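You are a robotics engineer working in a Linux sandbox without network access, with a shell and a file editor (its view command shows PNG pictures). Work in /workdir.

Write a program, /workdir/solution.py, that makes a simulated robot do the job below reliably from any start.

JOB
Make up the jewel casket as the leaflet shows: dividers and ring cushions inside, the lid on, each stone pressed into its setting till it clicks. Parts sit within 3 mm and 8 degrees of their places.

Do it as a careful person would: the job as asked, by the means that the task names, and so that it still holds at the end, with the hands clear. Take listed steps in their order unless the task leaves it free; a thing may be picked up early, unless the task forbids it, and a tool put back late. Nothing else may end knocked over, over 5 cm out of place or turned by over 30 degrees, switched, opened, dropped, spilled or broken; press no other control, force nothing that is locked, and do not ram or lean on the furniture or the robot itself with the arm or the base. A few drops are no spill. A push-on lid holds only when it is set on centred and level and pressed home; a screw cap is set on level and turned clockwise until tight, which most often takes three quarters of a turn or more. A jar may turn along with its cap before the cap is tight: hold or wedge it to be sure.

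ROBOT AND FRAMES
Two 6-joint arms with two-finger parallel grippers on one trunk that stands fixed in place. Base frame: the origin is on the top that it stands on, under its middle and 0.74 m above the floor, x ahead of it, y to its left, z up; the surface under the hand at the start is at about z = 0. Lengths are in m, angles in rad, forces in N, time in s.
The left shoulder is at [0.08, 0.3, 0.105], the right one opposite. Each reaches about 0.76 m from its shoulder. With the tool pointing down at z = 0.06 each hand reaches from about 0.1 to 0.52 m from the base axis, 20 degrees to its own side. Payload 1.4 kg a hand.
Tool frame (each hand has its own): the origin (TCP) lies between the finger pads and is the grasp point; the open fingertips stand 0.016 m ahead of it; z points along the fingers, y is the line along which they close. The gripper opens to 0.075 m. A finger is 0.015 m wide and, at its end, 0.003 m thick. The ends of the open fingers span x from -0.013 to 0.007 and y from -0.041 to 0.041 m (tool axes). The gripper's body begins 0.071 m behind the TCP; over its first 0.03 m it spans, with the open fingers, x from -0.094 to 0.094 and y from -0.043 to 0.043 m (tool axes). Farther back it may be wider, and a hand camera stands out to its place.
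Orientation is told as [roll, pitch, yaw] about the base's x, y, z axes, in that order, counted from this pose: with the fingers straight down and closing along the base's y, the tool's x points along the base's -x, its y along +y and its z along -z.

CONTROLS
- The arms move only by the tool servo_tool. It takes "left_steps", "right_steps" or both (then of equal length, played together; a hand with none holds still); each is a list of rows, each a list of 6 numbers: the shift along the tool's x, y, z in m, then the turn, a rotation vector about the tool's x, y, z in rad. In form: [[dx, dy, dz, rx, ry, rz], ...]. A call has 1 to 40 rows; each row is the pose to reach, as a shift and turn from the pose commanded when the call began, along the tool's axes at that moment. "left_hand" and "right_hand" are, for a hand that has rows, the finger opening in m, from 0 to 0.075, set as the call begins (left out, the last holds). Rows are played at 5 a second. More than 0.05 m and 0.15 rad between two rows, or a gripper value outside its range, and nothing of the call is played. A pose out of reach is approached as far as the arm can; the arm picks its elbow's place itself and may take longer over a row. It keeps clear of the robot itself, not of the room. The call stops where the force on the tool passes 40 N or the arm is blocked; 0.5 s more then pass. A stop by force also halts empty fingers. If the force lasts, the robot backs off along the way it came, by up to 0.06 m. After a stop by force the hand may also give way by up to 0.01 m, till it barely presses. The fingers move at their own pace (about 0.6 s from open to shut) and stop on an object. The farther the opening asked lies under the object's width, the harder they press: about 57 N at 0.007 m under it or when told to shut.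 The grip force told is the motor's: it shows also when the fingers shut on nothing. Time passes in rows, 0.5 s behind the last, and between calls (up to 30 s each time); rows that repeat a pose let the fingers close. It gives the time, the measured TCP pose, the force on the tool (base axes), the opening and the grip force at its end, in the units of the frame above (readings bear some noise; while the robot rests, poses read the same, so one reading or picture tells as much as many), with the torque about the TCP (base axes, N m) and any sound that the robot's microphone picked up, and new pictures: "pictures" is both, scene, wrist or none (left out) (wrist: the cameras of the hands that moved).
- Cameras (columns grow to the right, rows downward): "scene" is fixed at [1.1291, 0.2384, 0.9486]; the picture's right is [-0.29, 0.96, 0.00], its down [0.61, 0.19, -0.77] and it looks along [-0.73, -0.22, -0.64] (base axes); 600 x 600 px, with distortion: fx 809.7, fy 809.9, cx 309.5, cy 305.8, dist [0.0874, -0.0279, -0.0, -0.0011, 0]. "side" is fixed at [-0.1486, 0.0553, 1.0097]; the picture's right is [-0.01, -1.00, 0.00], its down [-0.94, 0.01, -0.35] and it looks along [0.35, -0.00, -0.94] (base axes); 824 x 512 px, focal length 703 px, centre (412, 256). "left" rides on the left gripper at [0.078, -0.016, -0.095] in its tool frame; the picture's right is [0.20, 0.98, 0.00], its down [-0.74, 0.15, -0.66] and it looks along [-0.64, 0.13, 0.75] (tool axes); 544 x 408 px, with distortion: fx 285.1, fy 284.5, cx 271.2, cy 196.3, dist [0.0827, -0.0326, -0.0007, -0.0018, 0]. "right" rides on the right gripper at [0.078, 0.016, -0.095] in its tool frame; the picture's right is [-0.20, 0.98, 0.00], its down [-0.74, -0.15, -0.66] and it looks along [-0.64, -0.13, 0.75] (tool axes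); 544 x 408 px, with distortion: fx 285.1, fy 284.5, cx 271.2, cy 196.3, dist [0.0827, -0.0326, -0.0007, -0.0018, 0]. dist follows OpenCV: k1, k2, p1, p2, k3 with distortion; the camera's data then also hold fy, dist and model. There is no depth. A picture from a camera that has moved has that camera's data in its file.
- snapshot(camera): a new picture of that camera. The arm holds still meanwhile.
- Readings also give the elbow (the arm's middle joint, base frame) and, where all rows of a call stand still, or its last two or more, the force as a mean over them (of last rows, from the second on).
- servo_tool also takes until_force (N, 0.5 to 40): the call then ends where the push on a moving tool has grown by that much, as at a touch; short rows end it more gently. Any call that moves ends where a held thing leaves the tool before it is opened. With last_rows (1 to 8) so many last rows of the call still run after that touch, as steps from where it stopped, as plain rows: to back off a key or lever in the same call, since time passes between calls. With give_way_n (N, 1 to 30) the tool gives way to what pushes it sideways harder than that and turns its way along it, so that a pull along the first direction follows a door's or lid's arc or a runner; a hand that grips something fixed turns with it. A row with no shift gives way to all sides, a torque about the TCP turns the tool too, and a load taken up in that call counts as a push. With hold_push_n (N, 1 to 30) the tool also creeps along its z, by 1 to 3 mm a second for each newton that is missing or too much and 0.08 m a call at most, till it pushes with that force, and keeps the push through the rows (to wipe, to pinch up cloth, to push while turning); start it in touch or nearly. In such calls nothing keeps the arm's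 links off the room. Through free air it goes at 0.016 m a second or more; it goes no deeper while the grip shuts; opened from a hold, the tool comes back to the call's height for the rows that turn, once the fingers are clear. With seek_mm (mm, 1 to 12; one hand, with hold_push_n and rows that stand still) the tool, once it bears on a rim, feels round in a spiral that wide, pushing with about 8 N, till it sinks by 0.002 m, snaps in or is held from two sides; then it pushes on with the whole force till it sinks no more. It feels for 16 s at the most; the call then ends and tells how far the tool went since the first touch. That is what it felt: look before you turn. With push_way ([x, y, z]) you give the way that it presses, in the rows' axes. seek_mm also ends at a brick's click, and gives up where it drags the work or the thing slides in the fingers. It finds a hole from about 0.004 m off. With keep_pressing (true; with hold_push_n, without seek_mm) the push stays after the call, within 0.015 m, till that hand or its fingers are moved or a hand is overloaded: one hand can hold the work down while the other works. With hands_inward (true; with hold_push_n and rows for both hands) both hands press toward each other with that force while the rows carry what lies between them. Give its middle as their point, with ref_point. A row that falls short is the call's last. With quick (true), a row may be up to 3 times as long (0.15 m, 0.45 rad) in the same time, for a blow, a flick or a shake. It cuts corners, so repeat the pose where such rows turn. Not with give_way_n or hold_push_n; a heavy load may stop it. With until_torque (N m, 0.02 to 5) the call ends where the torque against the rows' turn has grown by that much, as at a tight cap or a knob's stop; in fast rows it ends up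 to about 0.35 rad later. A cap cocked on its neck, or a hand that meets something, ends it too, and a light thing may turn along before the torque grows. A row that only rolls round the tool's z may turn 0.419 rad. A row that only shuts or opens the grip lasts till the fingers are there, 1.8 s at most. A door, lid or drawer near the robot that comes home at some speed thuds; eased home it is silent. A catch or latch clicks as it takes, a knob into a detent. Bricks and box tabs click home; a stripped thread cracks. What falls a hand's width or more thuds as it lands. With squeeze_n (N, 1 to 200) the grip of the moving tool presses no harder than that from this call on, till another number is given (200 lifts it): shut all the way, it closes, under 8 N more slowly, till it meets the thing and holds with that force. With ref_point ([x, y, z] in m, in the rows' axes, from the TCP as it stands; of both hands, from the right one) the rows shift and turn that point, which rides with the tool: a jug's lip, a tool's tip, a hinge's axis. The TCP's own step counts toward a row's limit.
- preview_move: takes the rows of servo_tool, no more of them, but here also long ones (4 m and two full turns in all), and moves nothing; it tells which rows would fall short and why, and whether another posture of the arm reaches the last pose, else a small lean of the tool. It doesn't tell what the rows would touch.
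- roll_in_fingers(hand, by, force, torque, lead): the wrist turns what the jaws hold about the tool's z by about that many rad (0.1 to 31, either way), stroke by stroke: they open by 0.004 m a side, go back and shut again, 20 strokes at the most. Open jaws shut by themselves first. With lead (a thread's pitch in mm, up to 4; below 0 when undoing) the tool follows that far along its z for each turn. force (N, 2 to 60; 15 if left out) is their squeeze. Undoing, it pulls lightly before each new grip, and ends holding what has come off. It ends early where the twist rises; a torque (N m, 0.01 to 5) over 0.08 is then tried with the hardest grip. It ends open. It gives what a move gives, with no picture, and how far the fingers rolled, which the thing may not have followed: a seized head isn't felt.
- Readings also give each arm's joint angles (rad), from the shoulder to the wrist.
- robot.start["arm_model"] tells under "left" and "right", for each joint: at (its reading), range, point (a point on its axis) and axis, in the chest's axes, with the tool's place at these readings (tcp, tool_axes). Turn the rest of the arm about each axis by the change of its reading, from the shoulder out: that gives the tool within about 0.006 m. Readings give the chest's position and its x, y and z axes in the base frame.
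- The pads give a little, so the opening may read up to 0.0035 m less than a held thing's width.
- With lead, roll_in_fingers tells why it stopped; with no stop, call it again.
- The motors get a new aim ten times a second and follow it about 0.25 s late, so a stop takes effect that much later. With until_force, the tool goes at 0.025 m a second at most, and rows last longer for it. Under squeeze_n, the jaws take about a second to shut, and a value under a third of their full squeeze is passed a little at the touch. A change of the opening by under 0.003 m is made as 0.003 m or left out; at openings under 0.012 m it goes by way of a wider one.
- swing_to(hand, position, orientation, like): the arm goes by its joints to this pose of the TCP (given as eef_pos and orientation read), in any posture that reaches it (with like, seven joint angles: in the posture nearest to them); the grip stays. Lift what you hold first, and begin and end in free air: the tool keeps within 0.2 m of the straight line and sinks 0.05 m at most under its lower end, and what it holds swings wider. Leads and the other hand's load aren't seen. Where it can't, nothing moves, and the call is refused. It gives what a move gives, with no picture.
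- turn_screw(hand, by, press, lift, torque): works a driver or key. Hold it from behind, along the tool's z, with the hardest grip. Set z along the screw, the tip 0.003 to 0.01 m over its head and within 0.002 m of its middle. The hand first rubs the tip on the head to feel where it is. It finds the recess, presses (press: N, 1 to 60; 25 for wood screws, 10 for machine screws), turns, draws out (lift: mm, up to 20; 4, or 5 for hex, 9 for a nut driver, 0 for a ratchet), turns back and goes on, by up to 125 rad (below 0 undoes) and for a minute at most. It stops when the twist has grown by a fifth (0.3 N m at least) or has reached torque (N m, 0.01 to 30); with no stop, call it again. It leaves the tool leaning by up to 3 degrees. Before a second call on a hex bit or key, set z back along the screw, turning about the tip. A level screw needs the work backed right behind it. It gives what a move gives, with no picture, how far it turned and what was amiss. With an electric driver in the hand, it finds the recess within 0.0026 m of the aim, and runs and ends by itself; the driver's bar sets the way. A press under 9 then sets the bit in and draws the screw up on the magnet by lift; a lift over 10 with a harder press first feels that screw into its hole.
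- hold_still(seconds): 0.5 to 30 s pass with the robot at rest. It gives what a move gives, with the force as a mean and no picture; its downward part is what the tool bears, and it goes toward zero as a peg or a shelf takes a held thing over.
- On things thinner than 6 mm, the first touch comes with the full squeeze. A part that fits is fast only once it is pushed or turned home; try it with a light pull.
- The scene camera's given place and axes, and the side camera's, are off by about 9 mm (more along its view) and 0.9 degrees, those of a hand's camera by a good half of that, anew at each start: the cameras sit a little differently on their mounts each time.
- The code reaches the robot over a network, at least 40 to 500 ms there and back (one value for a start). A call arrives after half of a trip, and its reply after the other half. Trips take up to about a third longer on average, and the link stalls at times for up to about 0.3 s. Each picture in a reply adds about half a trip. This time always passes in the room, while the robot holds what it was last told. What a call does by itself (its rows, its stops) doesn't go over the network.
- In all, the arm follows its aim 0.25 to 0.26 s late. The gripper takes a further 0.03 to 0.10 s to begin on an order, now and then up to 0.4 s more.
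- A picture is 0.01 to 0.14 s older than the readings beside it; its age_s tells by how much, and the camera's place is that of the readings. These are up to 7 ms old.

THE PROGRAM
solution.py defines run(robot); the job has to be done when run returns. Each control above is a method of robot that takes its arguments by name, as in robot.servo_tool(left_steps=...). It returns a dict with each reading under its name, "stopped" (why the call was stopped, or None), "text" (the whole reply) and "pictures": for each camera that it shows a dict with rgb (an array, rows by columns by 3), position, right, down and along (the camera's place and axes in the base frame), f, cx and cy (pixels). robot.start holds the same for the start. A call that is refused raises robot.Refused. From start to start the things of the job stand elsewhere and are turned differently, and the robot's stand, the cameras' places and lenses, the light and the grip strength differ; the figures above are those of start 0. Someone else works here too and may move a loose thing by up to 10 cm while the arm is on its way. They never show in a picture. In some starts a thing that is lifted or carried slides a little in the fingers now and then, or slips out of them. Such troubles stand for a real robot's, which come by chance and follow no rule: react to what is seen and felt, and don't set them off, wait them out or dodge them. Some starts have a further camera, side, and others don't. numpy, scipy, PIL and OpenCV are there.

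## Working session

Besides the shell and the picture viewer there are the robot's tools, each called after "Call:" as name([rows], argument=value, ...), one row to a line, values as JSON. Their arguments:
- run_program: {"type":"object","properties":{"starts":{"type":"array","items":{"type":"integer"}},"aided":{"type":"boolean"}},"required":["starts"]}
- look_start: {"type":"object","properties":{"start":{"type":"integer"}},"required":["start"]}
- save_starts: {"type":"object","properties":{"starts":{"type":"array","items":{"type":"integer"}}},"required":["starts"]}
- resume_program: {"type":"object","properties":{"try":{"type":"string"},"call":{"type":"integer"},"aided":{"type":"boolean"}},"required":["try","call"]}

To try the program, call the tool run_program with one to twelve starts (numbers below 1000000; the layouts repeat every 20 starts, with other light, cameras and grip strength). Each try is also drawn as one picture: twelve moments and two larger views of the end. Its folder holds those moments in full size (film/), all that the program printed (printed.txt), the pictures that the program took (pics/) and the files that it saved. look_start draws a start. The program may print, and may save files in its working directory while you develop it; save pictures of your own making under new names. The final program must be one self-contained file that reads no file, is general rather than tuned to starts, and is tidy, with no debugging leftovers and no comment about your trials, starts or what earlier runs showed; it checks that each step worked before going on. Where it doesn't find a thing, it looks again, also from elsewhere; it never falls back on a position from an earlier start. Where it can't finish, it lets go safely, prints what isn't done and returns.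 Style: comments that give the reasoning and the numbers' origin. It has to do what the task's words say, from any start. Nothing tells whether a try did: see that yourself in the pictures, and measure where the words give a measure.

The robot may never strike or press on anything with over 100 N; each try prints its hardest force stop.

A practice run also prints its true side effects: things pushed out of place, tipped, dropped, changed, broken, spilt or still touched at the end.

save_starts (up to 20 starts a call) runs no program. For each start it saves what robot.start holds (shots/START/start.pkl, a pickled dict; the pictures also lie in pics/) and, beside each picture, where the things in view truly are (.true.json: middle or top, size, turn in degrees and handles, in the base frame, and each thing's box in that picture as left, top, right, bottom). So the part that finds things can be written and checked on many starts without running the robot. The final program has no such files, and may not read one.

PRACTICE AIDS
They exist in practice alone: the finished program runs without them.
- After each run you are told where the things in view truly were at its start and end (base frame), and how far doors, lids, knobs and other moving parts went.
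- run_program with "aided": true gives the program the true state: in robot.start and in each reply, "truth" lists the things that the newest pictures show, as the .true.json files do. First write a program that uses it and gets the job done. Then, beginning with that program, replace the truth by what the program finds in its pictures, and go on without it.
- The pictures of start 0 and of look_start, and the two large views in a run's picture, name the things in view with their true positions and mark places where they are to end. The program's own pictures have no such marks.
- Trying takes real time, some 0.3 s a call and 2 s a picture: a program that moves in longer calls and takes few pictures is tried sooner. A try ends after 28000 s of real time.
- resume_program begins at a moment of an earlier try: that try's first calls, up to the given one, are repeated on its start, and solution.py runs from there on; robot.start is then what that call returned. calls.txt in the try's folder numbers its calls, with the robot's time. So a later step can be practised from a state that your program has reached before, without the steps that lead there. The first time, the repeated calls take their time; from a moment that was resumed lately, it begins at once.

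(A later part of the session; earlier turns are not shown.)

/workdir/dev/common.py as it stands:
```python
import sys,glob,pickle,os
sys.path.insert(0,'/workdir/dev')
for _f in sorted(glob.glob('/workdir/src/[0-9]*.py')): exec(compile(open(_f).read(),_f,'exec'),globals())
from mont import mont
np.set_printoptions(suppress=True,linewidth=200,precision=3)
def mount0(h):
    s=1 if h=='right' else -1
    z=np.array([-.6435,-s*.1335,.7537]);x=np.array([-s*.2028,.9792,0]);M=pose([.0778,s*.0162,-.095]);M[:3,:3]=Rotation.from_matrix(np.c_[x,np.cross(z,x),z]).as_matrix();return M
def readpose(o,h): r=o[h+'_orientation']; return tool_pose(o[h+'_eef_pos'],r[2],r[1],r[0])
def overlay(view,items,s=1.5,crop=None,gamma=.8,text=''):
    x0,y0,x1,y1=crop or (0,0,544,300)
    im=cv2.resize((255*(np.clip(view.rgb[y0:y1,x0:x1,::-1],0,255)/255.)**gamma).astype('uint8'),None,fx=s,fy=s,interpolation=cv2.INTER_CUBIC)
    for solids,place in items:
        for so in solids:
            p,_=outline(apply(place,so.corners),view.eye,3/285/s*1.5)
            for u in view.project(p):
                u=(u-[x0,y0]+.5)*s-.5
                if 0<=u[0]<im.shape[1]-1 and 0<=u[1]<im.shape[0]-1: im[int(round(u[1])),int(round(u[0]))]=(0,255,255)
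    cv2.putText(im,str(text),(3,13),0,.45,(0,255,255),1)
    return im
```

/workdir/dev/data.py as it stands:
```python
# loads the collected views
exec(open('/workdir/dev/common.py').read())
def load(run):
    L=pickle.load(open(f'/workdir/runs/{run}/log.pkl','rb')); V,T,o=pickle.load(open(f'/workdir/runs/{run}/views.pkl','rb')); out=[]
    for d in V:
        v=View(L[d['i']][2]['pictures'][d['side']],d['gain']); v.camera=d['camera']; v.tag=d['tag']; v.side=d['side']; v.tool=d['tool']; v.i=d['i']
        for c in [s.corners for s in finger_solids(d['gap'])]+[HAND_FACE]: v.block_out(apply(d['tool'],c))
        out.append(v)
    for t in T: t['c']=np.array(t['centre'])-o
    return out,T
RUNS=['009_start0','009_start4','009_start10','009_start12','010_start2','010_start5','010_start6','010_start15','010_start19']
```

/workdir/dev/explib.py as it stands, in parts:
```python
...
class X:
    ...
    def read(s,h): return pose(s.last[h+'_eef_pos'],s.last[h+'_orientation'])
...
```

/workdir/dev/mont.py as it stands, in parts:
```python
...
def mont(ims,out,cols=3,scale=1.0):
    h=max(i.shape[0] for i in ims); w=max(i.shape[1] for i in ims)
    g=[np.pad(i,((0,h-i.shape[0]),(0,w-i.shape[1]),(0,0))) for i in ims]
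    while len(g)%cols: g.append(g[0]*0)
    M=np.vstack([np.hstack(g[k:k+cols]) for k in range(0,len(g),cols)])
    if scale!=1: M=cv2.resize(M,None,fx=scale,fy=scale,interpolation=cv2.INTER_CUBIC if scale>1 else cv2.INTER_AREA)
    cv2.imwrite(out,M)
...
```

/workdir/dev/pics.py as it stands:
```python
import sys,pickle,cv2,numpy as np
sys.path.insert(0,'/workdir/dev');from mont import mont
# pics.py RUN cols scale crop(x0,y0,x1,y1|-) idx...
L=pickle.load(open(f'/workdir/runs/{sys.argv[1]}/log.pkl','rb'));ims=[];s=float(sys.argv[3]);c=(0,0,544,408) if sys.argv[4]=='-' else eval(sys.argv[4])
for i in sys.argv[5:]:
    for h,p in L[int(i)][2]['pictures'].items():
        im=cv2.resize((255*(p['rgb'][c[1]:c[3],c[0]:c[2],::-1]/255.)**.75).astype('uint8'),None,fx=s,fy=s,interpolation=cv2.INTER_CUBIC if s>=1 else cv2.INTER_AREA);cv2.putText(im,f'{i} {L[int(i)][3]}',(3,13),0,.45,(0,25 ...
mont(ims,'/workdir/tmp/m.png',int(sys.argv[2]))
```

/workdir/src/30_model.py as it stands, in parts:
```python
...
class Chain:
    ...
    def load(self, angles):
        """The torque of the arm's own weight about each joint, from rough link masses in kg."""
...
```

```bash
cd /workdir; cat dev/xb.py; cat runs/008_start8/printed.txt | cut -c1-200 | head -80
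```

```text
DIV=[Solid(block(-86.5,-83.5,136.5,263.5,12,34),'wood')]+[Solid(block(-31.5,51.5,y-1.5,y+1.5,12,34),'wood') for y in(135,190)]
class XB:
    def __init__(s,robot):
        s.r=robot; s.arms={h:Arm(robot,h) for h in('left','right')}; s.marks=[MAT,FRAME,OPENING]+RIBS
        s.T={}; s.upd(robot.start['truth'])
        s.origin=np.array([t for t in robot.start['truth'] if 'long' in t['name']][0]['centre'])+[.085,-.2,-.023]
    def upd(s,T):
        for t in T:
            L=s.T.setdefault(t['name'],[])
            if not any(np.linalg.norm(np.subtract(t['centre'],u['centre']))<.008 for u in L): L.append(t)
    def look(s,a,tag='',mount=False):
        s.r.tag=tag; v=a.picture()
        if mount: a.calibrate_mount(v)
        if a.load is not None: v.block_out(apply(a.tool@a.load[1],a.load[0]))
        return s.track(a,v,tag)
    def track(s,a,v,tag=''):
        D=a.calibration.doubt(a.angles); p=apply(a.tool,[0,0,.05]); A=carry_twist(pose(-p))[:3]
        sig=np.sqrt(np.linalg.eigvalsh(A@D@A.T).max())*v.focal[0]/.2
        reaches=[r for r in (20,14,10,6,4) if r<max(5*sig,6.5)]+[3,2,2]
        F=Fit([v],s.marks,np.eye(4),D,reaches,hidden_on_bench); t0=a.tool
        if F.count>40: a.calibration.correct(a.angles,F); v.camera=a.tool@a.mount
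        if not 'QUIET' in globals() or F.share<.6: print('look',len(s.r.log)-1,tag,a.side,'sig %.1f n %d share %.2f'%(sig,F.count,F.share),'corr',to_twist(inverse(t0)@a.tool)*[1e3,1e3,1e3,57,57,57],'at',a.tool[:3,3]*1e3)
        return v
    def boot(s,sides=('right','left')):
        guess=np.array([.29,-.07,0])
        for h in sides:
            a=s.arms[h]; sg=1 if h=='right' else -1; a.calibrate_mount(View(s.r.start['pictures'][h],a.gain))
            for k in range(4):
                a.swing(a.aim_at(guess,.17)); v=a.picture(); a.calibrate_mount(v); G,share=spot_casket(v,(.3,-.05))
                F=Fit([v],[OPENING,FRAME],G,spread(.01,.08),(14,10,7,5,3),hidden_on_bench); print(h,'boot share %.2f %.2f'%(share,F.share),F.count)
                if share>.15: guess=G[:3,3]
                if share>.6 and F.share>.5: break
            G=F.place; o=apply(G,[0,0,.03]); a.calibration.base=inverse(flat(o[0],o[1],0,yaw_of(G))); v.camera=a.tool@a.mount
            s.track(a,v)
            for k,(x,y,d,r) in enumerate(((-.03,-.06,.14,-60),(0,-.1,.15,60),(-.05,-.27,.16,0),(.02,-.04,.13,0))):
                q=a.aim_at(np.array([x,y*sg,0]),d,r*sg*DEG)
                if q is not None: a.swing(q,gap=.075 if k<3 else .014); s.look(a,'survey',mount=True)
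            print(h,'mount',a.mount[:3,3]*1e3,np.sqrt(np.diag(a.mount_doubt))*1e3)
            s.park(a)
    def park(s,a):
        sg=1 if a.side=='right' else -1
        a.swing(a.lean_to_reach(tool_pose(a.foot+[.18,-sg*.09,.15],-sg*.45)))
    def place(s,name,k=0):
        t=s.T[[n for n in s.T if name in n][0]][k]
        return flat(*(np.array(t['centre'])-s.origin-[0,0,t['size'][2]/2]),t['yaw']*DEG),t
    def true(s,name):
        return [(np.round((np.array(t['centre'])-s.origin)*1e3).tolist(),t['yaw'],t['tilt']) for t in s.r.truth if name in t['name']]
def force(a): return np.array(a.reply[a.side+'_ft_force'])
def extra(a): return [l for l in a.reply['text'].splitlines() if not l.startswith(('left_','right_','chest','time_s')) and 'joints allow' not in l]
def show(a,tag=''): print('  ',tag,a.tool[:3,3]*1e3,'rot',to_twist(a.tool@pose(turn=(0,np.pi,0)))[3:]/DEG,'F',force(a),'gap %.1f'%(a.gap*1e3),a.reply[a.side+'_gripper_force'],a.reply['stopped'] or '',*extra(a))
def touch_test(B,a,x,y,z):
    a.travel(tool_pose([x,y,z+.03]),gap=.014); a.settle(tool_pose([x,y,z+.02])); B.look(a,'touch')
    for k in range(5):
        a.send([[0,0,.002,0,0,0]]*3); show(a)
    B.look(a,'touched')
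def choose(a,cands):
    ok=[c for c in cands if all(a.reach(t) is not None for t in c)]
    return max(ok,key=lambda c:min(a.chain.limits[5,1]-abs(a.reach(t)[5]) for t in c))
def pick(B,a,G,place,corners,opening,tag,squeeze=200):
    a.travel(raised(G,.035),gap=opening); B.look(a,tag+' hover'); a.settle(raised(G,.02)); a.move(G,stride=.007); a.settle(G); B.look(a,tag+' at')
    a.set_gap(0,squeeze_n=squeeze); show(a,'gripped'); H=inverse(a.tool)@place; a.load=(corners,H); B.look(a,tag+' gripped')
    a.move(raised(a.tool,.03),stride=.008); show(a,'lifted'); B.look(a,tag+' lifted'); print('   truth',B.true(tag)); return H
def hover(B,a,P,h,tag):
    a.travel(raised(P,h+.012)); B.look(a,tag+' over'); a.settle(raised(P,h)); B.look(a,tag+' hover'); a.settle(raised(P,h)); show(a,'hover'); print('   want',P[:3,3]*1e3,'truth',B.true(tag))
def sink(B,a,P,over,tag,step=.002):
    z=a.tool[2,3]
    while z>P[2,3]-over:
        z-=step; T=P.copy(); T[2,3]=a.tool[2,3]-step; a.follow([a.calibration.angles_for(T,a.angles)]*2); show(a,'z %.1f'%((a.tool[2,3]-P[2,3])*1e3))
        if force(a)[2]>20 or a.reply['stopped']: break
    B.look(a,tag+' down'); print('   truth',B.true(tag))
def release(B,a,gap,tag):
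    a.ease(); a.set_gap(gap); show(a,'released'); a.load=None; a.move(raised(a.tool,.035),stride=.008); B.look(a,tag+' after'); print('   truth',B.true(tag),B.true('body'))

TIP=.0145
def wiggle(B,a,Q,tag,push=.007):
    for k in range(14):
        left=a.tool[2,3]-Q[2,3]
        if left<.0008 and k>0: break
        z0=a.tool[2,3]; top=max(left-push,-.004); r=0 if k==0 or gone>.002 else .0015
        a.lean_on([pose((r*np.cos(t),r*np.sin(t),top))@Q for t in np.arange(8 if r else 1)*np.pi/4]+[raised(Q,top)]); gone=z0-a.tool[2,3]; show(a,'w%d r%.1f left %.1f'%(k,r*1e3,(a.tool[2,3]-Q[2,3])*1e3))
def divider(B,a,P,goal,half,gs,tag):
    G,Q=choose(a,[(P@g,goal@flat(0,0,0,s)@g) for s in(0,np.pi) for g in gs])
    H=pick(B,a,G,P,block(-half,half,-1.5,1.5,0,22),.02,tag); H[1,3]=0; W=Q@H; W=goal@flat(0,0,0,0 if abs(yaw_of(inverse(goal)@W))<1 else np.pi); Q=W@inverse(H)
    th=2.5/half; E=lambda x,z,t: W@pose((x*MM,0,z*MM),(0,t,0))@inverse(H)
    a.travel(E(-1.5,42,th)); B.look(a,tag+' over'); a.settle(E(-1.5,35,th)); B.look(a,tag+' hover'); a.settle(E(-1.5,35,th)); a.settle(E(-1.5,29,th)); show(a,'in'); 
    a.aim=a.angles; a.lean_on([E(0,29,th),E(2,29,th),E(3,29,th)]); show(a,'wall'); a.lean_on([E(3,28,th/2),E(3,26,0),E(2.5,25,0)]); show(a,'level'); a.lean_on([E(0,24,0)]); show(a,'mid'); B.look(a,tag+' mid')
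    wiggle(B,a,Q,tag); B.look(a,tag+' down'); release(B,a,.014,tag)
def dividers(B,a):
    divider(B,a,flat(-.085,.2,.012,np.pi/2),flat(0,0,.016,np.pi/2),63.5,[tool_pose([sx*.011,0,.022-.015+TIP],y) for sx,y in((-1,0),(1,np.pi))],'long')
    for y0,y1 in((.135,-.022),(.19,.022)):
        divider(B,a,flat(.01,y0,.012,0),flat(0,y1,.016,0),41.5,[tool_pose([.012,0,.022-.014+TIP],0),tool_pose([-.012,0,.022-.014+TIP],np.pi)],'short')
def push(a,n,rows=8,**k):
    a.send(np.zeros((rows,6)),hold_push_n=n,**k); a.aim=a.angles; show(a,'push %d t=%.1f'%(n,a.reply['time_s']))
def cushions(B,a):
    for k,x in enumerate((.0205,-.0205)):
        P,t=B.place('cushion',k); goal=flat(x,0,.016,np.pi/2)
        G,Q=choose(a,[(P@g,goal@flat(0,0,0,s)@g) for s in(0,np.pi) for g in [tool_pose([0,0,.02-.009+TIP],y) for y in(np.pi/2,-np.pi/2)]])
        H=pick(B,a,G,P,block(-20,20,-18,18,0,20),.06,'cushion',squeeze=20); 
        hover(B,a,Q,.034,'cushion'); a.aim=a.angles; wiggle(B,a,raised(Q,.012),'cushion'); B.look(a,'cushion down'); release(B,a,a.gap+.008,'cushion')
        T=a.tool.copy(); T[:3,:3]=Q[:3,:3]; T[:3,3]=(x,0,.05+TIP); a.move(raised(T,.01)); a.set_gap(.016,squeeze_n=200); a.settle(T); a.aim=a.angles
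        for z in(.044,.040,.036,.032,.028,.024): T[2,3]=z+TIP; a.lean_on([T]); show(a,'tip %.1f'%((a.tool[2,3]-TIP)*1e3))
        release(B,a,.016,'cushion')
def lid(B,a):
    P,t=B.place('lid'); goal=flat(0,0,.044,np.pi/2)
    G,Q=choose(a,[(P@g,goal@flat(0,0,0,s)@g) for s in(0,np.pi) for g in [tool_pose([0,0,.0175+TIP],y) for y in np.arange(12)*np.pi/6]])
    H=pick(B,a,G,P,block(-69,69,-47,47,0,9),.034,'lid'); hover(B,a,Q,.006,'lid'); a.aim=a.angles; wiggle(B,a,raised(Q,-.006),'lid') if 0 else None
    for z in (0,-3,-6,-9,-12): a.lean_on([raised(Q,z*MM)]); show(a,'z %.1f'%((a.tool[2,3]-Q[2,3])*1e3))
    B.look(a,'lid down'); print(B.true('lid')); push(a,15); push(a,28); B.look(a,'lid pressed'); release(B,a,.034,'lid')
def stone(B,a,name,k,goal,half,yaws,syms,tip=.0045):
    P,t=B.place(name,k)
    G,Q=choose(a,[(P@g,goal@flat(0,0,0,s)@g) for s in syms for g in [tool_pose([0,0,tip+TIP],y) for y in yaws]])
    H=pick(B,a,G,P,block(-half,half,-8,8,0,14),.03,name); H[1,3]=0; Q=goal@flat(0,0,0,yaw_of(inverse(goal)@Q@H))@inverse(H); hover(B,a,Q,.007,name); a.aim=a.angles
    for z in (3,0,-3,-6): a.lean_on([raised(Q,z*MM)]); show(a,'z %.1f'%((a.tool[2,3]-Q[2,3])*1e3))
    B.look(a,name+' down'); a.heard=''
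    for n in(10,20,30):
        push(a,n)
        if 'click' in a.heard: break
    B.look(a,name+' pressed'); release(B,a,a.gap+.008,name)
right boot share 0.79 0.93 136
right mount [ 80.99  15.79 -98.59] [0.05 0.03 0.08 0.87 1.54 1.  ]
left boot share 0.89 0.98 125
left mount [  77.46  -12.88 -100.15] [0.05 0.03 0.08 1.05 1.48 1.24]
   gripped [-85.15 210.94  33.21] rot [  0.09   0.39 -90.14] F [-0.3  1.4 -0.3] gap 2.1 55.9 
   lifted [-86.63 212.04  61.29] rot [ -0.05   0.78 -90.08] F [ 0.  -1.1 -0.7] gap 2.1 56.2 
   truth [([-86.0, 201.0, 51.0], -90.0, 1)]
   in [-0.46 10.81 64.6 ] rot [ -1.75  -1.39 -90.1 ] F [ 0.8 -3.5 -0.1] gap 2.1 56.0 
   wall [ 0.23 11.91 65.29] rot [ -1.77  -1.75 -89.96] F [ 1.2 -1.8  0.7] gap 2.1 55.8 
   level [ 1.04 12.15 64.61] rot [ -0.76  -0.77 -89.99] F [-2.7  2.6 -0.6] gap 2.1 56.3 
   mid [-1.76 10.96 62.94] rot [ -0.64  -0.26 -90.  ] F [-1.4  1.7 -0.1] gap 2.1 56.2 
   w0 r0.0 left 23.1 [-1.55 10.84 60.33] rot [ -0.63  -0.25 -89.95] F [ 0.5 -0.1  0.1] gap 2.1 55.9 
   w1 r0.0 left 22.5 [-1.37 10.63 59.73] rot [ -0.63  -0.25 -89.95] F [-0.2 -1.1  1.8] gap 2.1 55.6 
   w2 r1.5 left 22.3 [-1.14 11.13 59.47] rot [ -0.31  -0.21 -89.95] F [0.3 0.8 1.5] gap 2.1 56.0 
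   w3 r1.5 left 22.0 [-1.65 11.07 59.2 ] rot [ -0.09  -0.41 -90.11] F [-0.6 -0.1  2.5] gap 2.1 56.5 
   w4 r1.5 left 22.0 [-1.34 11.26 59.24] rot [  0.05  -0.39 -89.96] F [ 0.1 -1.2  3.4] gap 2.1 56.1 
   w5 r1.5 left 22.0 [-1.33 11.26 59.21] rot [  0.06  -0.24 -89.97] F [-0.7  0.5  1.6] gap 2.1 55.9 
   w6 r1.5 left 21.9 [-1.07 11.3  59.11] rot [  0.14  -0.32 -90.  ] F [-0.6  1.5  1.2] gap 2.1 55.7 
   w7 r1.5 left 21.9 [-1.43 10.71 59.12] rot [  0.14  -0.32 -90.09] F [ 1.3 -1.6  2.6] gap 2.1 56.4 
   w8 r1.5 left 21.5 [-1.56 10.78 58.73] rot [  0.04  -0.35 -90.11] F [-1.2  1.   1.7] gap 2.1 55.8 
   w9 r1.5 left 21.6 [-1.46 10.79 58.83] rot [  0.04  -0.35 -90.11] F [-0.1  0.7  2.2] gap 2.1 56.4 
   w10 r1.5 left 21.7 [-1.43 10.71 58.92] rot [  0.04  -0.35 -90.11] F [-0.7  0.   2.2] gap 2.1 56.1 
   w11 r1.5 left 21.8 [-1.22 10.68 59.02] rot [  0.14  -0.32 -90.11] F [ 0.8 -1.7  1.5] gap 2.1 55.7 
   w12 r1.5 left 21.8 [-1.2  10.82 58.97] rot [  0.1   -0.42 -90.12] F [ 1.8 -2.1  3.5] gap 2.1 56.1 
   w13 r1.5 left 21.6 [-1.2  10.82 58.79] rot [  0.1   -0.42 -90.12] F [ 0.6 -1.1  3.2] gap 2.1 56.5 
   released [-3.15 11.82 60.34] rot [  0.13  -0.51 -90.06] F [-0.8  0.8  0.2] gap 14.1 0.0 
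   truth [([-1.0, -0.0, 44.0], -91.0, 5)] [([0.0, -0.0, 29.0], -90.0, 0)]
   gripped [ 21.36 135.04  33.41] rot [ 0.03  0.12 -0.03] F [-0.5  0.2  0. ] gap 2.1 56.1 
   lifted [ 22.59 134.2   62.14] rot [ 0.02  0.06 -0.05] F [-1.  -1.  -0.7] gap 2.1 56.3 
   truth [([12.0, 134.0, 52.0], 0.0, 0), ([10.0, 190.0, 23.0], 0.0, 0)]
   in [ 11.6  -22.11  65.16] rot [ 0.11  3.58 -0.03] F [0.7 0.1 0.6] gap 2.1 55.9 
   wall [ 13.88 -22.91  64.97] rot [0.12 3.69 0.02] F [-4.1  3.7 -0.3] gap 2.1 55.8 
   level [ 11.96 -21.71  59.2 ] rot [0.09 1.11 0.22] F [-2.4  1.9 -0.7] gap 2.1 56.4 
   mid [ 11.26 -22.68  58.76] rot [-0.08  0.94  0.29] F [ 2.5 -0.8 -0.6] gap 2.1 56.5 
   w0 r0.0 left 11.2 [ 11.72 -21.96  48.64] rot [-0.21  0.87  0.42] F [ 4.  -4.   0.6] gap 2.1 55.8 
   w1 r0.0 left 2.5 [ 10.7  -22.59  39.96] rot [-0.11  0.74  0.33] F [ 1.   0.2 -0.2] gap 2.1 55.8 
   w2 r0.0 left -0.4 [ 10.79 -22.59  36.99] rot [-0.23  0.63  0.37] F [ 2.  -1.5  4. ] gap 2.1 56.0 
   released [ 11.47 -22.54  37.1 ] rot [-0.32  0.56  0.38] F [ 0.   0.3 -0.8] gap 14.1 0.2 
   truth [([0.0, -22.0, 27.0], 0.0, 0), ([10.0, 190.0, 23.0], 0.0, 0)] [([0.0, -0.0, 29.0], -90.0, 0)]
   gripped [ 22.35 190.07  33.96] rot [ 0.1   0.1  -0.05] F [-0.2 -0.3  0. ] gap 2.1 56.0 
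   lifted [ 22.15 190.05  61.71] rot [ 0.25  0.55 -0.07] F [-2.2  0.4 -0.7] gap 2.1 55.9 
   truth [([0.0, -22.0, 27.0], 0.0, 0), ([10.0, 190.0, 51.0], 0.0, 0)]
   in [12.05 21.86 66.02] rot [0.01 3.61 0.04] F [-1.4  0.2 -0.3] gap 2.1 56.2 
   wall [14.35 20.97 65.85] rot [-0.03  3.63 -0.48] F [-1.   1.  -0.6] gap 2.1 55.7 
   level [13.75 23.1  59.7 ] rot [ 0.55  1.29 -0.39] F [ 1.4 -0.2  0.3] gap 2.1 56.0 
   mid [12.34 22.2  58.97] rot [ 0.3   0.37 -0.51] F [ 4.2 -3.   0.6] gap 2.1 55.0 
   w0 r0.0 left 12.7 [12.29 21.68 50.71] rot [ 0.15  0.29 -0.42] F [0.  0.1 0.6] gap 2.1 56.1 
   w1 r0.0 left 4.2 [11.93 22.01 42.14] rot [ 0.03  0.17 -0.31] F [-1.7  1.5  0. ] gap 2.1 56.3 
   w2 r0.0 left -0.5 [12.51 21.38 37.43] rot [-0.16 -0.06 -0.31] F [ 1.5 -1.2  3.3] gap 2.1 55.9 
look 177 short down left sig 0.7 n 283 share 0.59 corr [-0.01  0.3  -0.29 -0.02  0.01  0.04] at [12.42 21.68 37.71]
   released [12.48 21.81 37.89] rot [-0.13 -0.04 -0.36] F [ 0.4 -1.1 -0.3] gap 14.1 0.0 
   truth [([0.0, -22.0, 27.0], 0.0, 0), ([0.0, 22.0, 27.0], 0.0, 0)] [([0.0, -0.0, 29.0], -90.0, 0)]
   gripped [-31.22 294.66  38.41] rot [  0.13  -0.26 -58.96] F [-0.4 -0.3 -0.8] gap 34.0 15.8 
   lifted [-31.06 294.18  67.48] rot [ -0.01  -0.07 -59.1 ] F [-0.5  0.5 -0.8] gap 34.0 15.6 
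   truth [([-31.0, 295.0, 51.0], 31.0, 0), ([38.0, 298.0, 22.0], 94.0, 0)]
   hover [20.51  0.47 75.25] rot [-0.04 -0.    0.14] F [ 1.2 -0.4 -0.5] gap 34.0 15.8 
   want [20.5  0.  41.5] truth [([21.0, 1.0, 61.0], 90.0, 0), ([38.0, 298.0, 22.0], 94.0, 0)]
   w0 r0.0 left 16.2 [20.3   0.36 69.68] rot [-0.03  0.01 -0.09] F [ 0.1 -0.5  0.1] gap 34.0 16.2 
   w1 r0.0 left 10.6 [20.29  0.46 64.1 ] rot [-0.04  0.01 -0.08] F [-0.2  0.4  0.7] gap 34.0 16.0 
   w2 r0.0 left 5.9 [20.87 -0.17 59.42] rot [-0.11 -0.07 -0.  ] F [-0.6  0.6 -0.6] gap 34.0 17.5 
   w3 r0.0 left 1.5 [20.15 -0.02 55.  ] rot [-0.1  -0.01 -0.06] F [-1.8  1.7 -0.4] gap 34.0 17.1 
   w4 r0.0 left -1.1 [20.47  0.11 52.37] rot [-0.17 -0.11 -0.01] F [0.5 0.1 0.8] gap 34.0 17.0 
   released [20.53 -0.15 52.98] rot [-0.15 -0.02 -0.08] F [ 1.  -1.2 -0.2] gap 42.1 0.1 
   truth [([21.0, -0.0, 26.0], 90.0, 0), ([38.0, 298.0, 22.0], 94.0, 0)] [([0.0, -0.0, 29.0], -90.0, 0)]
   tip 48.1 [20.21 -0.45 62.56] rot [-0.3  -0.22 -0.32] F [-0.8  1.3 -0.2] gap 16.1 0.0 
   tip 43.9 [19.18 -0.83 58.41] rot [-0.14 -0.07 -0.44] F [-2.7  2.5 -0.8] gap 16.1 0.1 
   tip 40.5 [20.65 -1.72 54.99] rot [-0.31 -0.24 -0.36] F [ 0.   0.4 -0.4] gap 16.1 0.0 
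   tip 35.3 [19.69 -0.6  49.84] rot [-0.13 -0.07 -0.4 ] F [-0.2 -0.2 -0.6] gap 16.1 0.1 
   tip 34.7 [20.13 -1.43 49.19] rot [-0.28 -0.14 -0.39] F [ 0.2 -0.3  0.6] gap 16.1 0.1 
   tip 33.6 [20.2  -1.52 48.1 ] rot [-0.61 -0.5  -0.39] F [0.5 0.1 4.1] gap 16.1 0.0 
   released [20.1  -1.31 49.57] rot [-0.67 -0.56 -0.58] F [0.2 0.9 0.3] gap 16.1 0.0 
   truth [([20.0, -0.0, 26.0], 90.0, 0), ([38.0, 298.0, 22.0], 94.0, 0)] [([0.0, -0.0, 29.0], -90.0, 0)]
   gripped [ 37.34 297.54  36.93] rot [0.01 0.22 2.88] F [-0.4 -0.6  0.2] gap 34.0 16.6 
   lifted [ 37.49 298.05  63.49] rot [0.05 0.64 2.93] F [-0.6 -0.6 -0.5] gap 34.0 16.4 
   truth [([20.0, -0.0, 26.0], 90.0, 0), ([38.0, 299.0, 49.0], 93.0, 0)]
   hover [-19.8   -0.25  77.3 ] rot [-0.12  0.01 -0.32] F [-0.8  0.5 -1.1] gap 34.0 16.0 
   want [-20.5   0.   41.5] truth [([20.0, -0.0, 26.0], 90.0, 0), ([-21.0, -0.0, 60.0], 90.0, 0)]
   w0 r0.0 left 15.2 [-20.98   1.14  68.67] rot [0.16 0.23 0.02] F [ 0.5 -0.4 -0.3] gap 34.0 16.7 
   w1 r0.0 left 7.2 [-21.41   1.07  60.66] rot [0.04 0.11 0.12] F [ 0.7 -0.6  0.5] gap 34.0 16.2 
   w2 r0.0 left 1.6 [-21.13   0.22  55.14] rot [-0.24 -0.07  0.23] F [-0.1  0.3  0.7] gap 34.0 16.0 
```

```bash
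cd /workdir; python3 - <<'E'
import pickle
L=pickle.load(open('runs/009_start0/log.pkl','rb'))
print([ (i,l[3]) for i,l in enumerate(L) if l[2].get('pictures')])
r=L[10][2]
print({k:v for k,v in r.items() if k not in('pictures','truth')})
print(L[0][2]['truth'][:3])
E
cat runs/009_start0/printed.txt | tail -5; head -20 runs/009_start0/calls.txt | cut -c1-160
```

```text
[(0, ''), (2, ''), (5, ''), (8, ''), (10, ''), (13, ''), (16, ''), (18, ''), (20, ''), (22, ''), (25, ''), (27, ''), (30, ''), (34, ''), (38, ''), (42, ''), (46, ''), (50, ''), (56, ''), (60, ''), (65, ''), (69, ''), (73, ''), (77, '')]
{'stopped': None, 'text': "time_s: 32.9\nleft_eef_pos: [0.1962, 0.3848, 0.1512]\nleft_orientation: [-0.01, 0.061, 0.555]\nleft_ft_force: [0.6, -0.4, -0.5]\nleft_mean force: [0.11, 0.2, 0.02]\nleft_moment: [-0.01, -0.03, 0.02]\nleft_finger_gap: 0.075\nleft_gripper_force: 0.0\nleft_joint angles: [-0.564, -0.197, 0.0, 1.911, 1.489, 1.562, -0.009]\nleft_elbow: [0.0332, 0.283, 0.3639]\nright_eef_pos: [0.1961, 0.0612, 0.157]\nright_orientation: [-0.141, -0.019, 2.517]\nright_ft_force: [0.2, -1.1, -0.1]\nright_mean force: [0.1, -0.9, -0.5]\nright_moment: [0.02, 0.0, -0.02]\nright_finger_gap: 0.075\nright_gripper_force: 0.1\nright_joint angles: [1.332, 0.382, 0.0, 1.248, 1.374, 1.607, -1.187]\nright_elbow: [0.0881, -0.1851, 0.3501]\nright joints allow a turn about the tool's z of: [3.316, -0.698]\nchest position: [0.0001, -0.0001, 0.1049]\nchest axes: [[1.0, 0.0, 0.0], [0.0, 1.0, 0.0], [0.0, 0.0, 1.0]]", 'time_s': 32.9, 'left_eef_pos': [0.1962, 0.3848, 0.1512], 'left_orientation': [-0.01, 0.061, 0.555], 'left_ft_force': [0.6, -0.4, -0.5], 'left_mean force': [0.11, 0.2, 0.02], 'left_moment': [-0.01, -0.03, 0.02], 'left_finger_gap': 0.075, 'left_gripper_force': 0.0, 'left_joint angles':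 [-0.564, -0.197, 0.0, 1.911, 1.489, 1.562, -0.009], 'left_elbow': [0.0332, 0.283, 0.3639], 'right_eef_pos': [0.1961, 0.0612, 0.157], 'right_orientation': [-0.141, -0.019, 2.517], 'right_ft_force': [0.2, -1.1, -0.1], 'right_mean force': [0.1, -0.9, -0.5], 'right_moment': [0.02, 0.0, -0.02], 'right_finger_gap': 0.075, 'right_gripper_force': 0.1, 'right_joint angles': [1.332, 0.382, 0.0, 1.248, 1.374, 1.607, -1.187], 'right_elbow': [0.0881, -0.1851, 0.3501], "right joints allow a turn about the tool's z of": [3.316, -0.698], 'chest position': [0.0001, -0.0001, 0.1049], 'chest axes': [[1.0, 0.0, 0.0], [0.0, 1.0, 0.0], [0.0, 0.0, 1.0]]}
[{'name': 'long divider', 'centre': [0.18, 0.202, 0.023], 'size': [0.127, 0.003, 0.022], 'yaw': -90.0, 'tilt': 0, 'foot_top_z': [0.012, 0.034]}, {'name': 'short divider', 'centre': [0.275, 0.137, 0.023], 'size': [0.083, 0.003, 0.022], 'yaw': 0.0, 'tilt': 0, 'foot_top_z': [0.012, 0.034]}, {'name': 'short divider', 'centre': [0.275, 0.192, 0.023], 'size': [0.083, 0.003, 0.022], 'yaw': 0.0, 'tilt': 0, 'foot_top_z': [0.012, 0.034]}]
survey left [-86.35 -69.66 157.68] n 200 share 0.97 [ 0.81 -0.02  0.31 -0.17  0.04 -0.01]
survey left [-81.02 302.04 156.35] n 93 share 0.98 [-0.75 -0.67  1.05  0.25  0.03  0.03]
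survey right [  20.45 -202.83  158.38] n 149 share 0.93 [-0.29 -0.29  0.64 -0.04 -0.07 -0.04]
survey right [-157.89 -101.68  155.94] n 187 share 0.94 [ 0.6  -0.68  0.89  0.23  0.06  0.11]
calls 80 pics 27 cpu 8
1 3.6 s servo_tool
2 4.6 s servo_tool
3 8.9 s servo_tool
4 13.1 s servo_tool
5 14.0 s servo_tool
6 19.1 s servo_tool
7 26.8 s servo_tool
8 27.8 s servo_tool
9 31.9 s servo_tool
10 32.9 s servo_tool
11 37.9 s servo_tool
12 40.6 s servo_tool
13 41.6 s servo_tool
14 43.7 s servo_tool
15 45.8 s servo_tool
16 46.7 s servo_tool
17 51.0 s servo_tool
18 51.9 s servo_tool
19 54.9 s servo_tool
20 55.9 s servo_tool
```

```bash
cd /workdir; python3 - <<'E'
exec(open('dev/data.py').read())
ims=[]
for run in RUNS:
    V,T=load(run)
    v=[v for v in V if 'lid' in v.tag]
    if v: ims.append(overlay(v[0],[],s=1,crop=(0,0,544,300),text=run))
mont(ims,'tmp/m.png',3)
E
python3 - <<'E'
import pickle
L=pickle.load(open('/workdir/runs/008_start8/log.pkl','rb'))
print([ (i,l[3]) for i,l in enumerate(L) if l[2].get('pictures')])
E
```

```text
[(0, ''), (2, ''), (4, 'survey'), (6, 'survey'), (8, 'survey'), (10, 'survey'), (14, 'survey'), (16, 'survey'), (18, 'survey'), (20, 'survey'), (22, 'survey'), (26, 'long hover'), (36, 'long at'), (38, 'long gripped'), (40, 'long lifted'), (44, 'long over'), (50, 'long hover'), (64, 'long mid'), (79, 'long down'), (83, 'long after'), (87, 'short hover'), (99, 'short at'), (101, 'short gripped'), (103, 'short lifted'), (107, 'short over'), (113, 'short hover'), (123, 'short mid'), (127, 'short down'), (131, 'short after'), (135, 'short hover'), (147, 'short at'), (149, 'short gripped'), (151, 'short lifted'), (155, 'short over'), (161, 'short hover'), (173, 'short mid'), (177, 'short down'), (181, 'short after'), (185, 'cushion hover'), (196, 'cushion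 at'), (198, 'cushion gripped'), (200, 'cushion lifted'), (204, 'cushion over'), (210, 'cushion hover'), (221, 'cushion down'), (225, 'cushion after'), (242, 'cushion after'), (246, 'cushion hover'), (258, 'cushion at'), (260, 'cushion gripped'), (262, 'cushion lifted'), (266, 'cushion over'), (272, 'cushion hover'), (282, 'cushion down'), (286, 'cushion after'), (303, 'cushion after'), (308, 'lid hover'), (320, 'lid at'), (322, 'lid gripped'), (324, 'lid lifted'), (328, 'lid over'), (334, 'lid hover'), (345, 'lid down'), (348, 'lid pressed'), (352, 'lid after'), (356, 'turq hover'), (364, 'turq at'), (366, 'turq gripped'), (368, 'turq lifted'), (372, 'turq over'), (378, 'turq hover'), (388, 'turq down'), (392, 'turq pressed'), (396, 'turq after'), (400, 'lapis hover'), (412, 'lapis at'), (414, 'lapis gripped'), (416, 'lapis lifted'), (420, 'lapis over'), (426, 'lapis hover'), (436, 'lapis down'), (440, 'lapis pressed'), (444, 'lapis after')]
```

View /workdir/tmp/m.png

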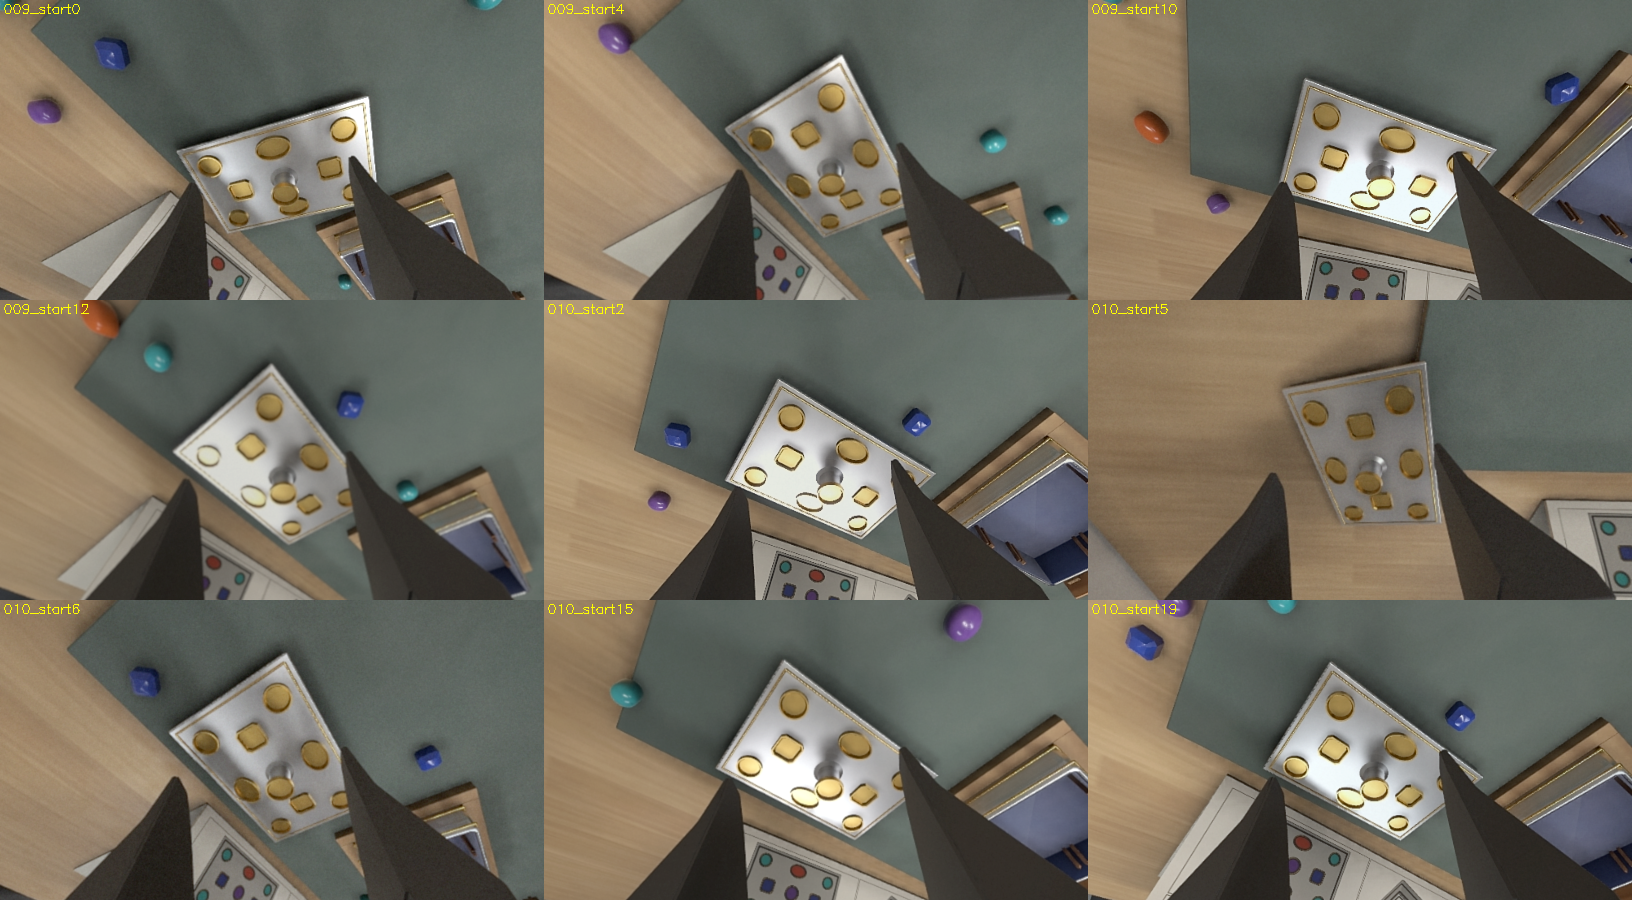

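```bash
cd /workdir; python3 dev/pics.py 008_start8 3 1.2 "(60,0,504,330)" 26 40 50 113 83 181 210 286 334 352 378 426
```

```text
(no output)
```

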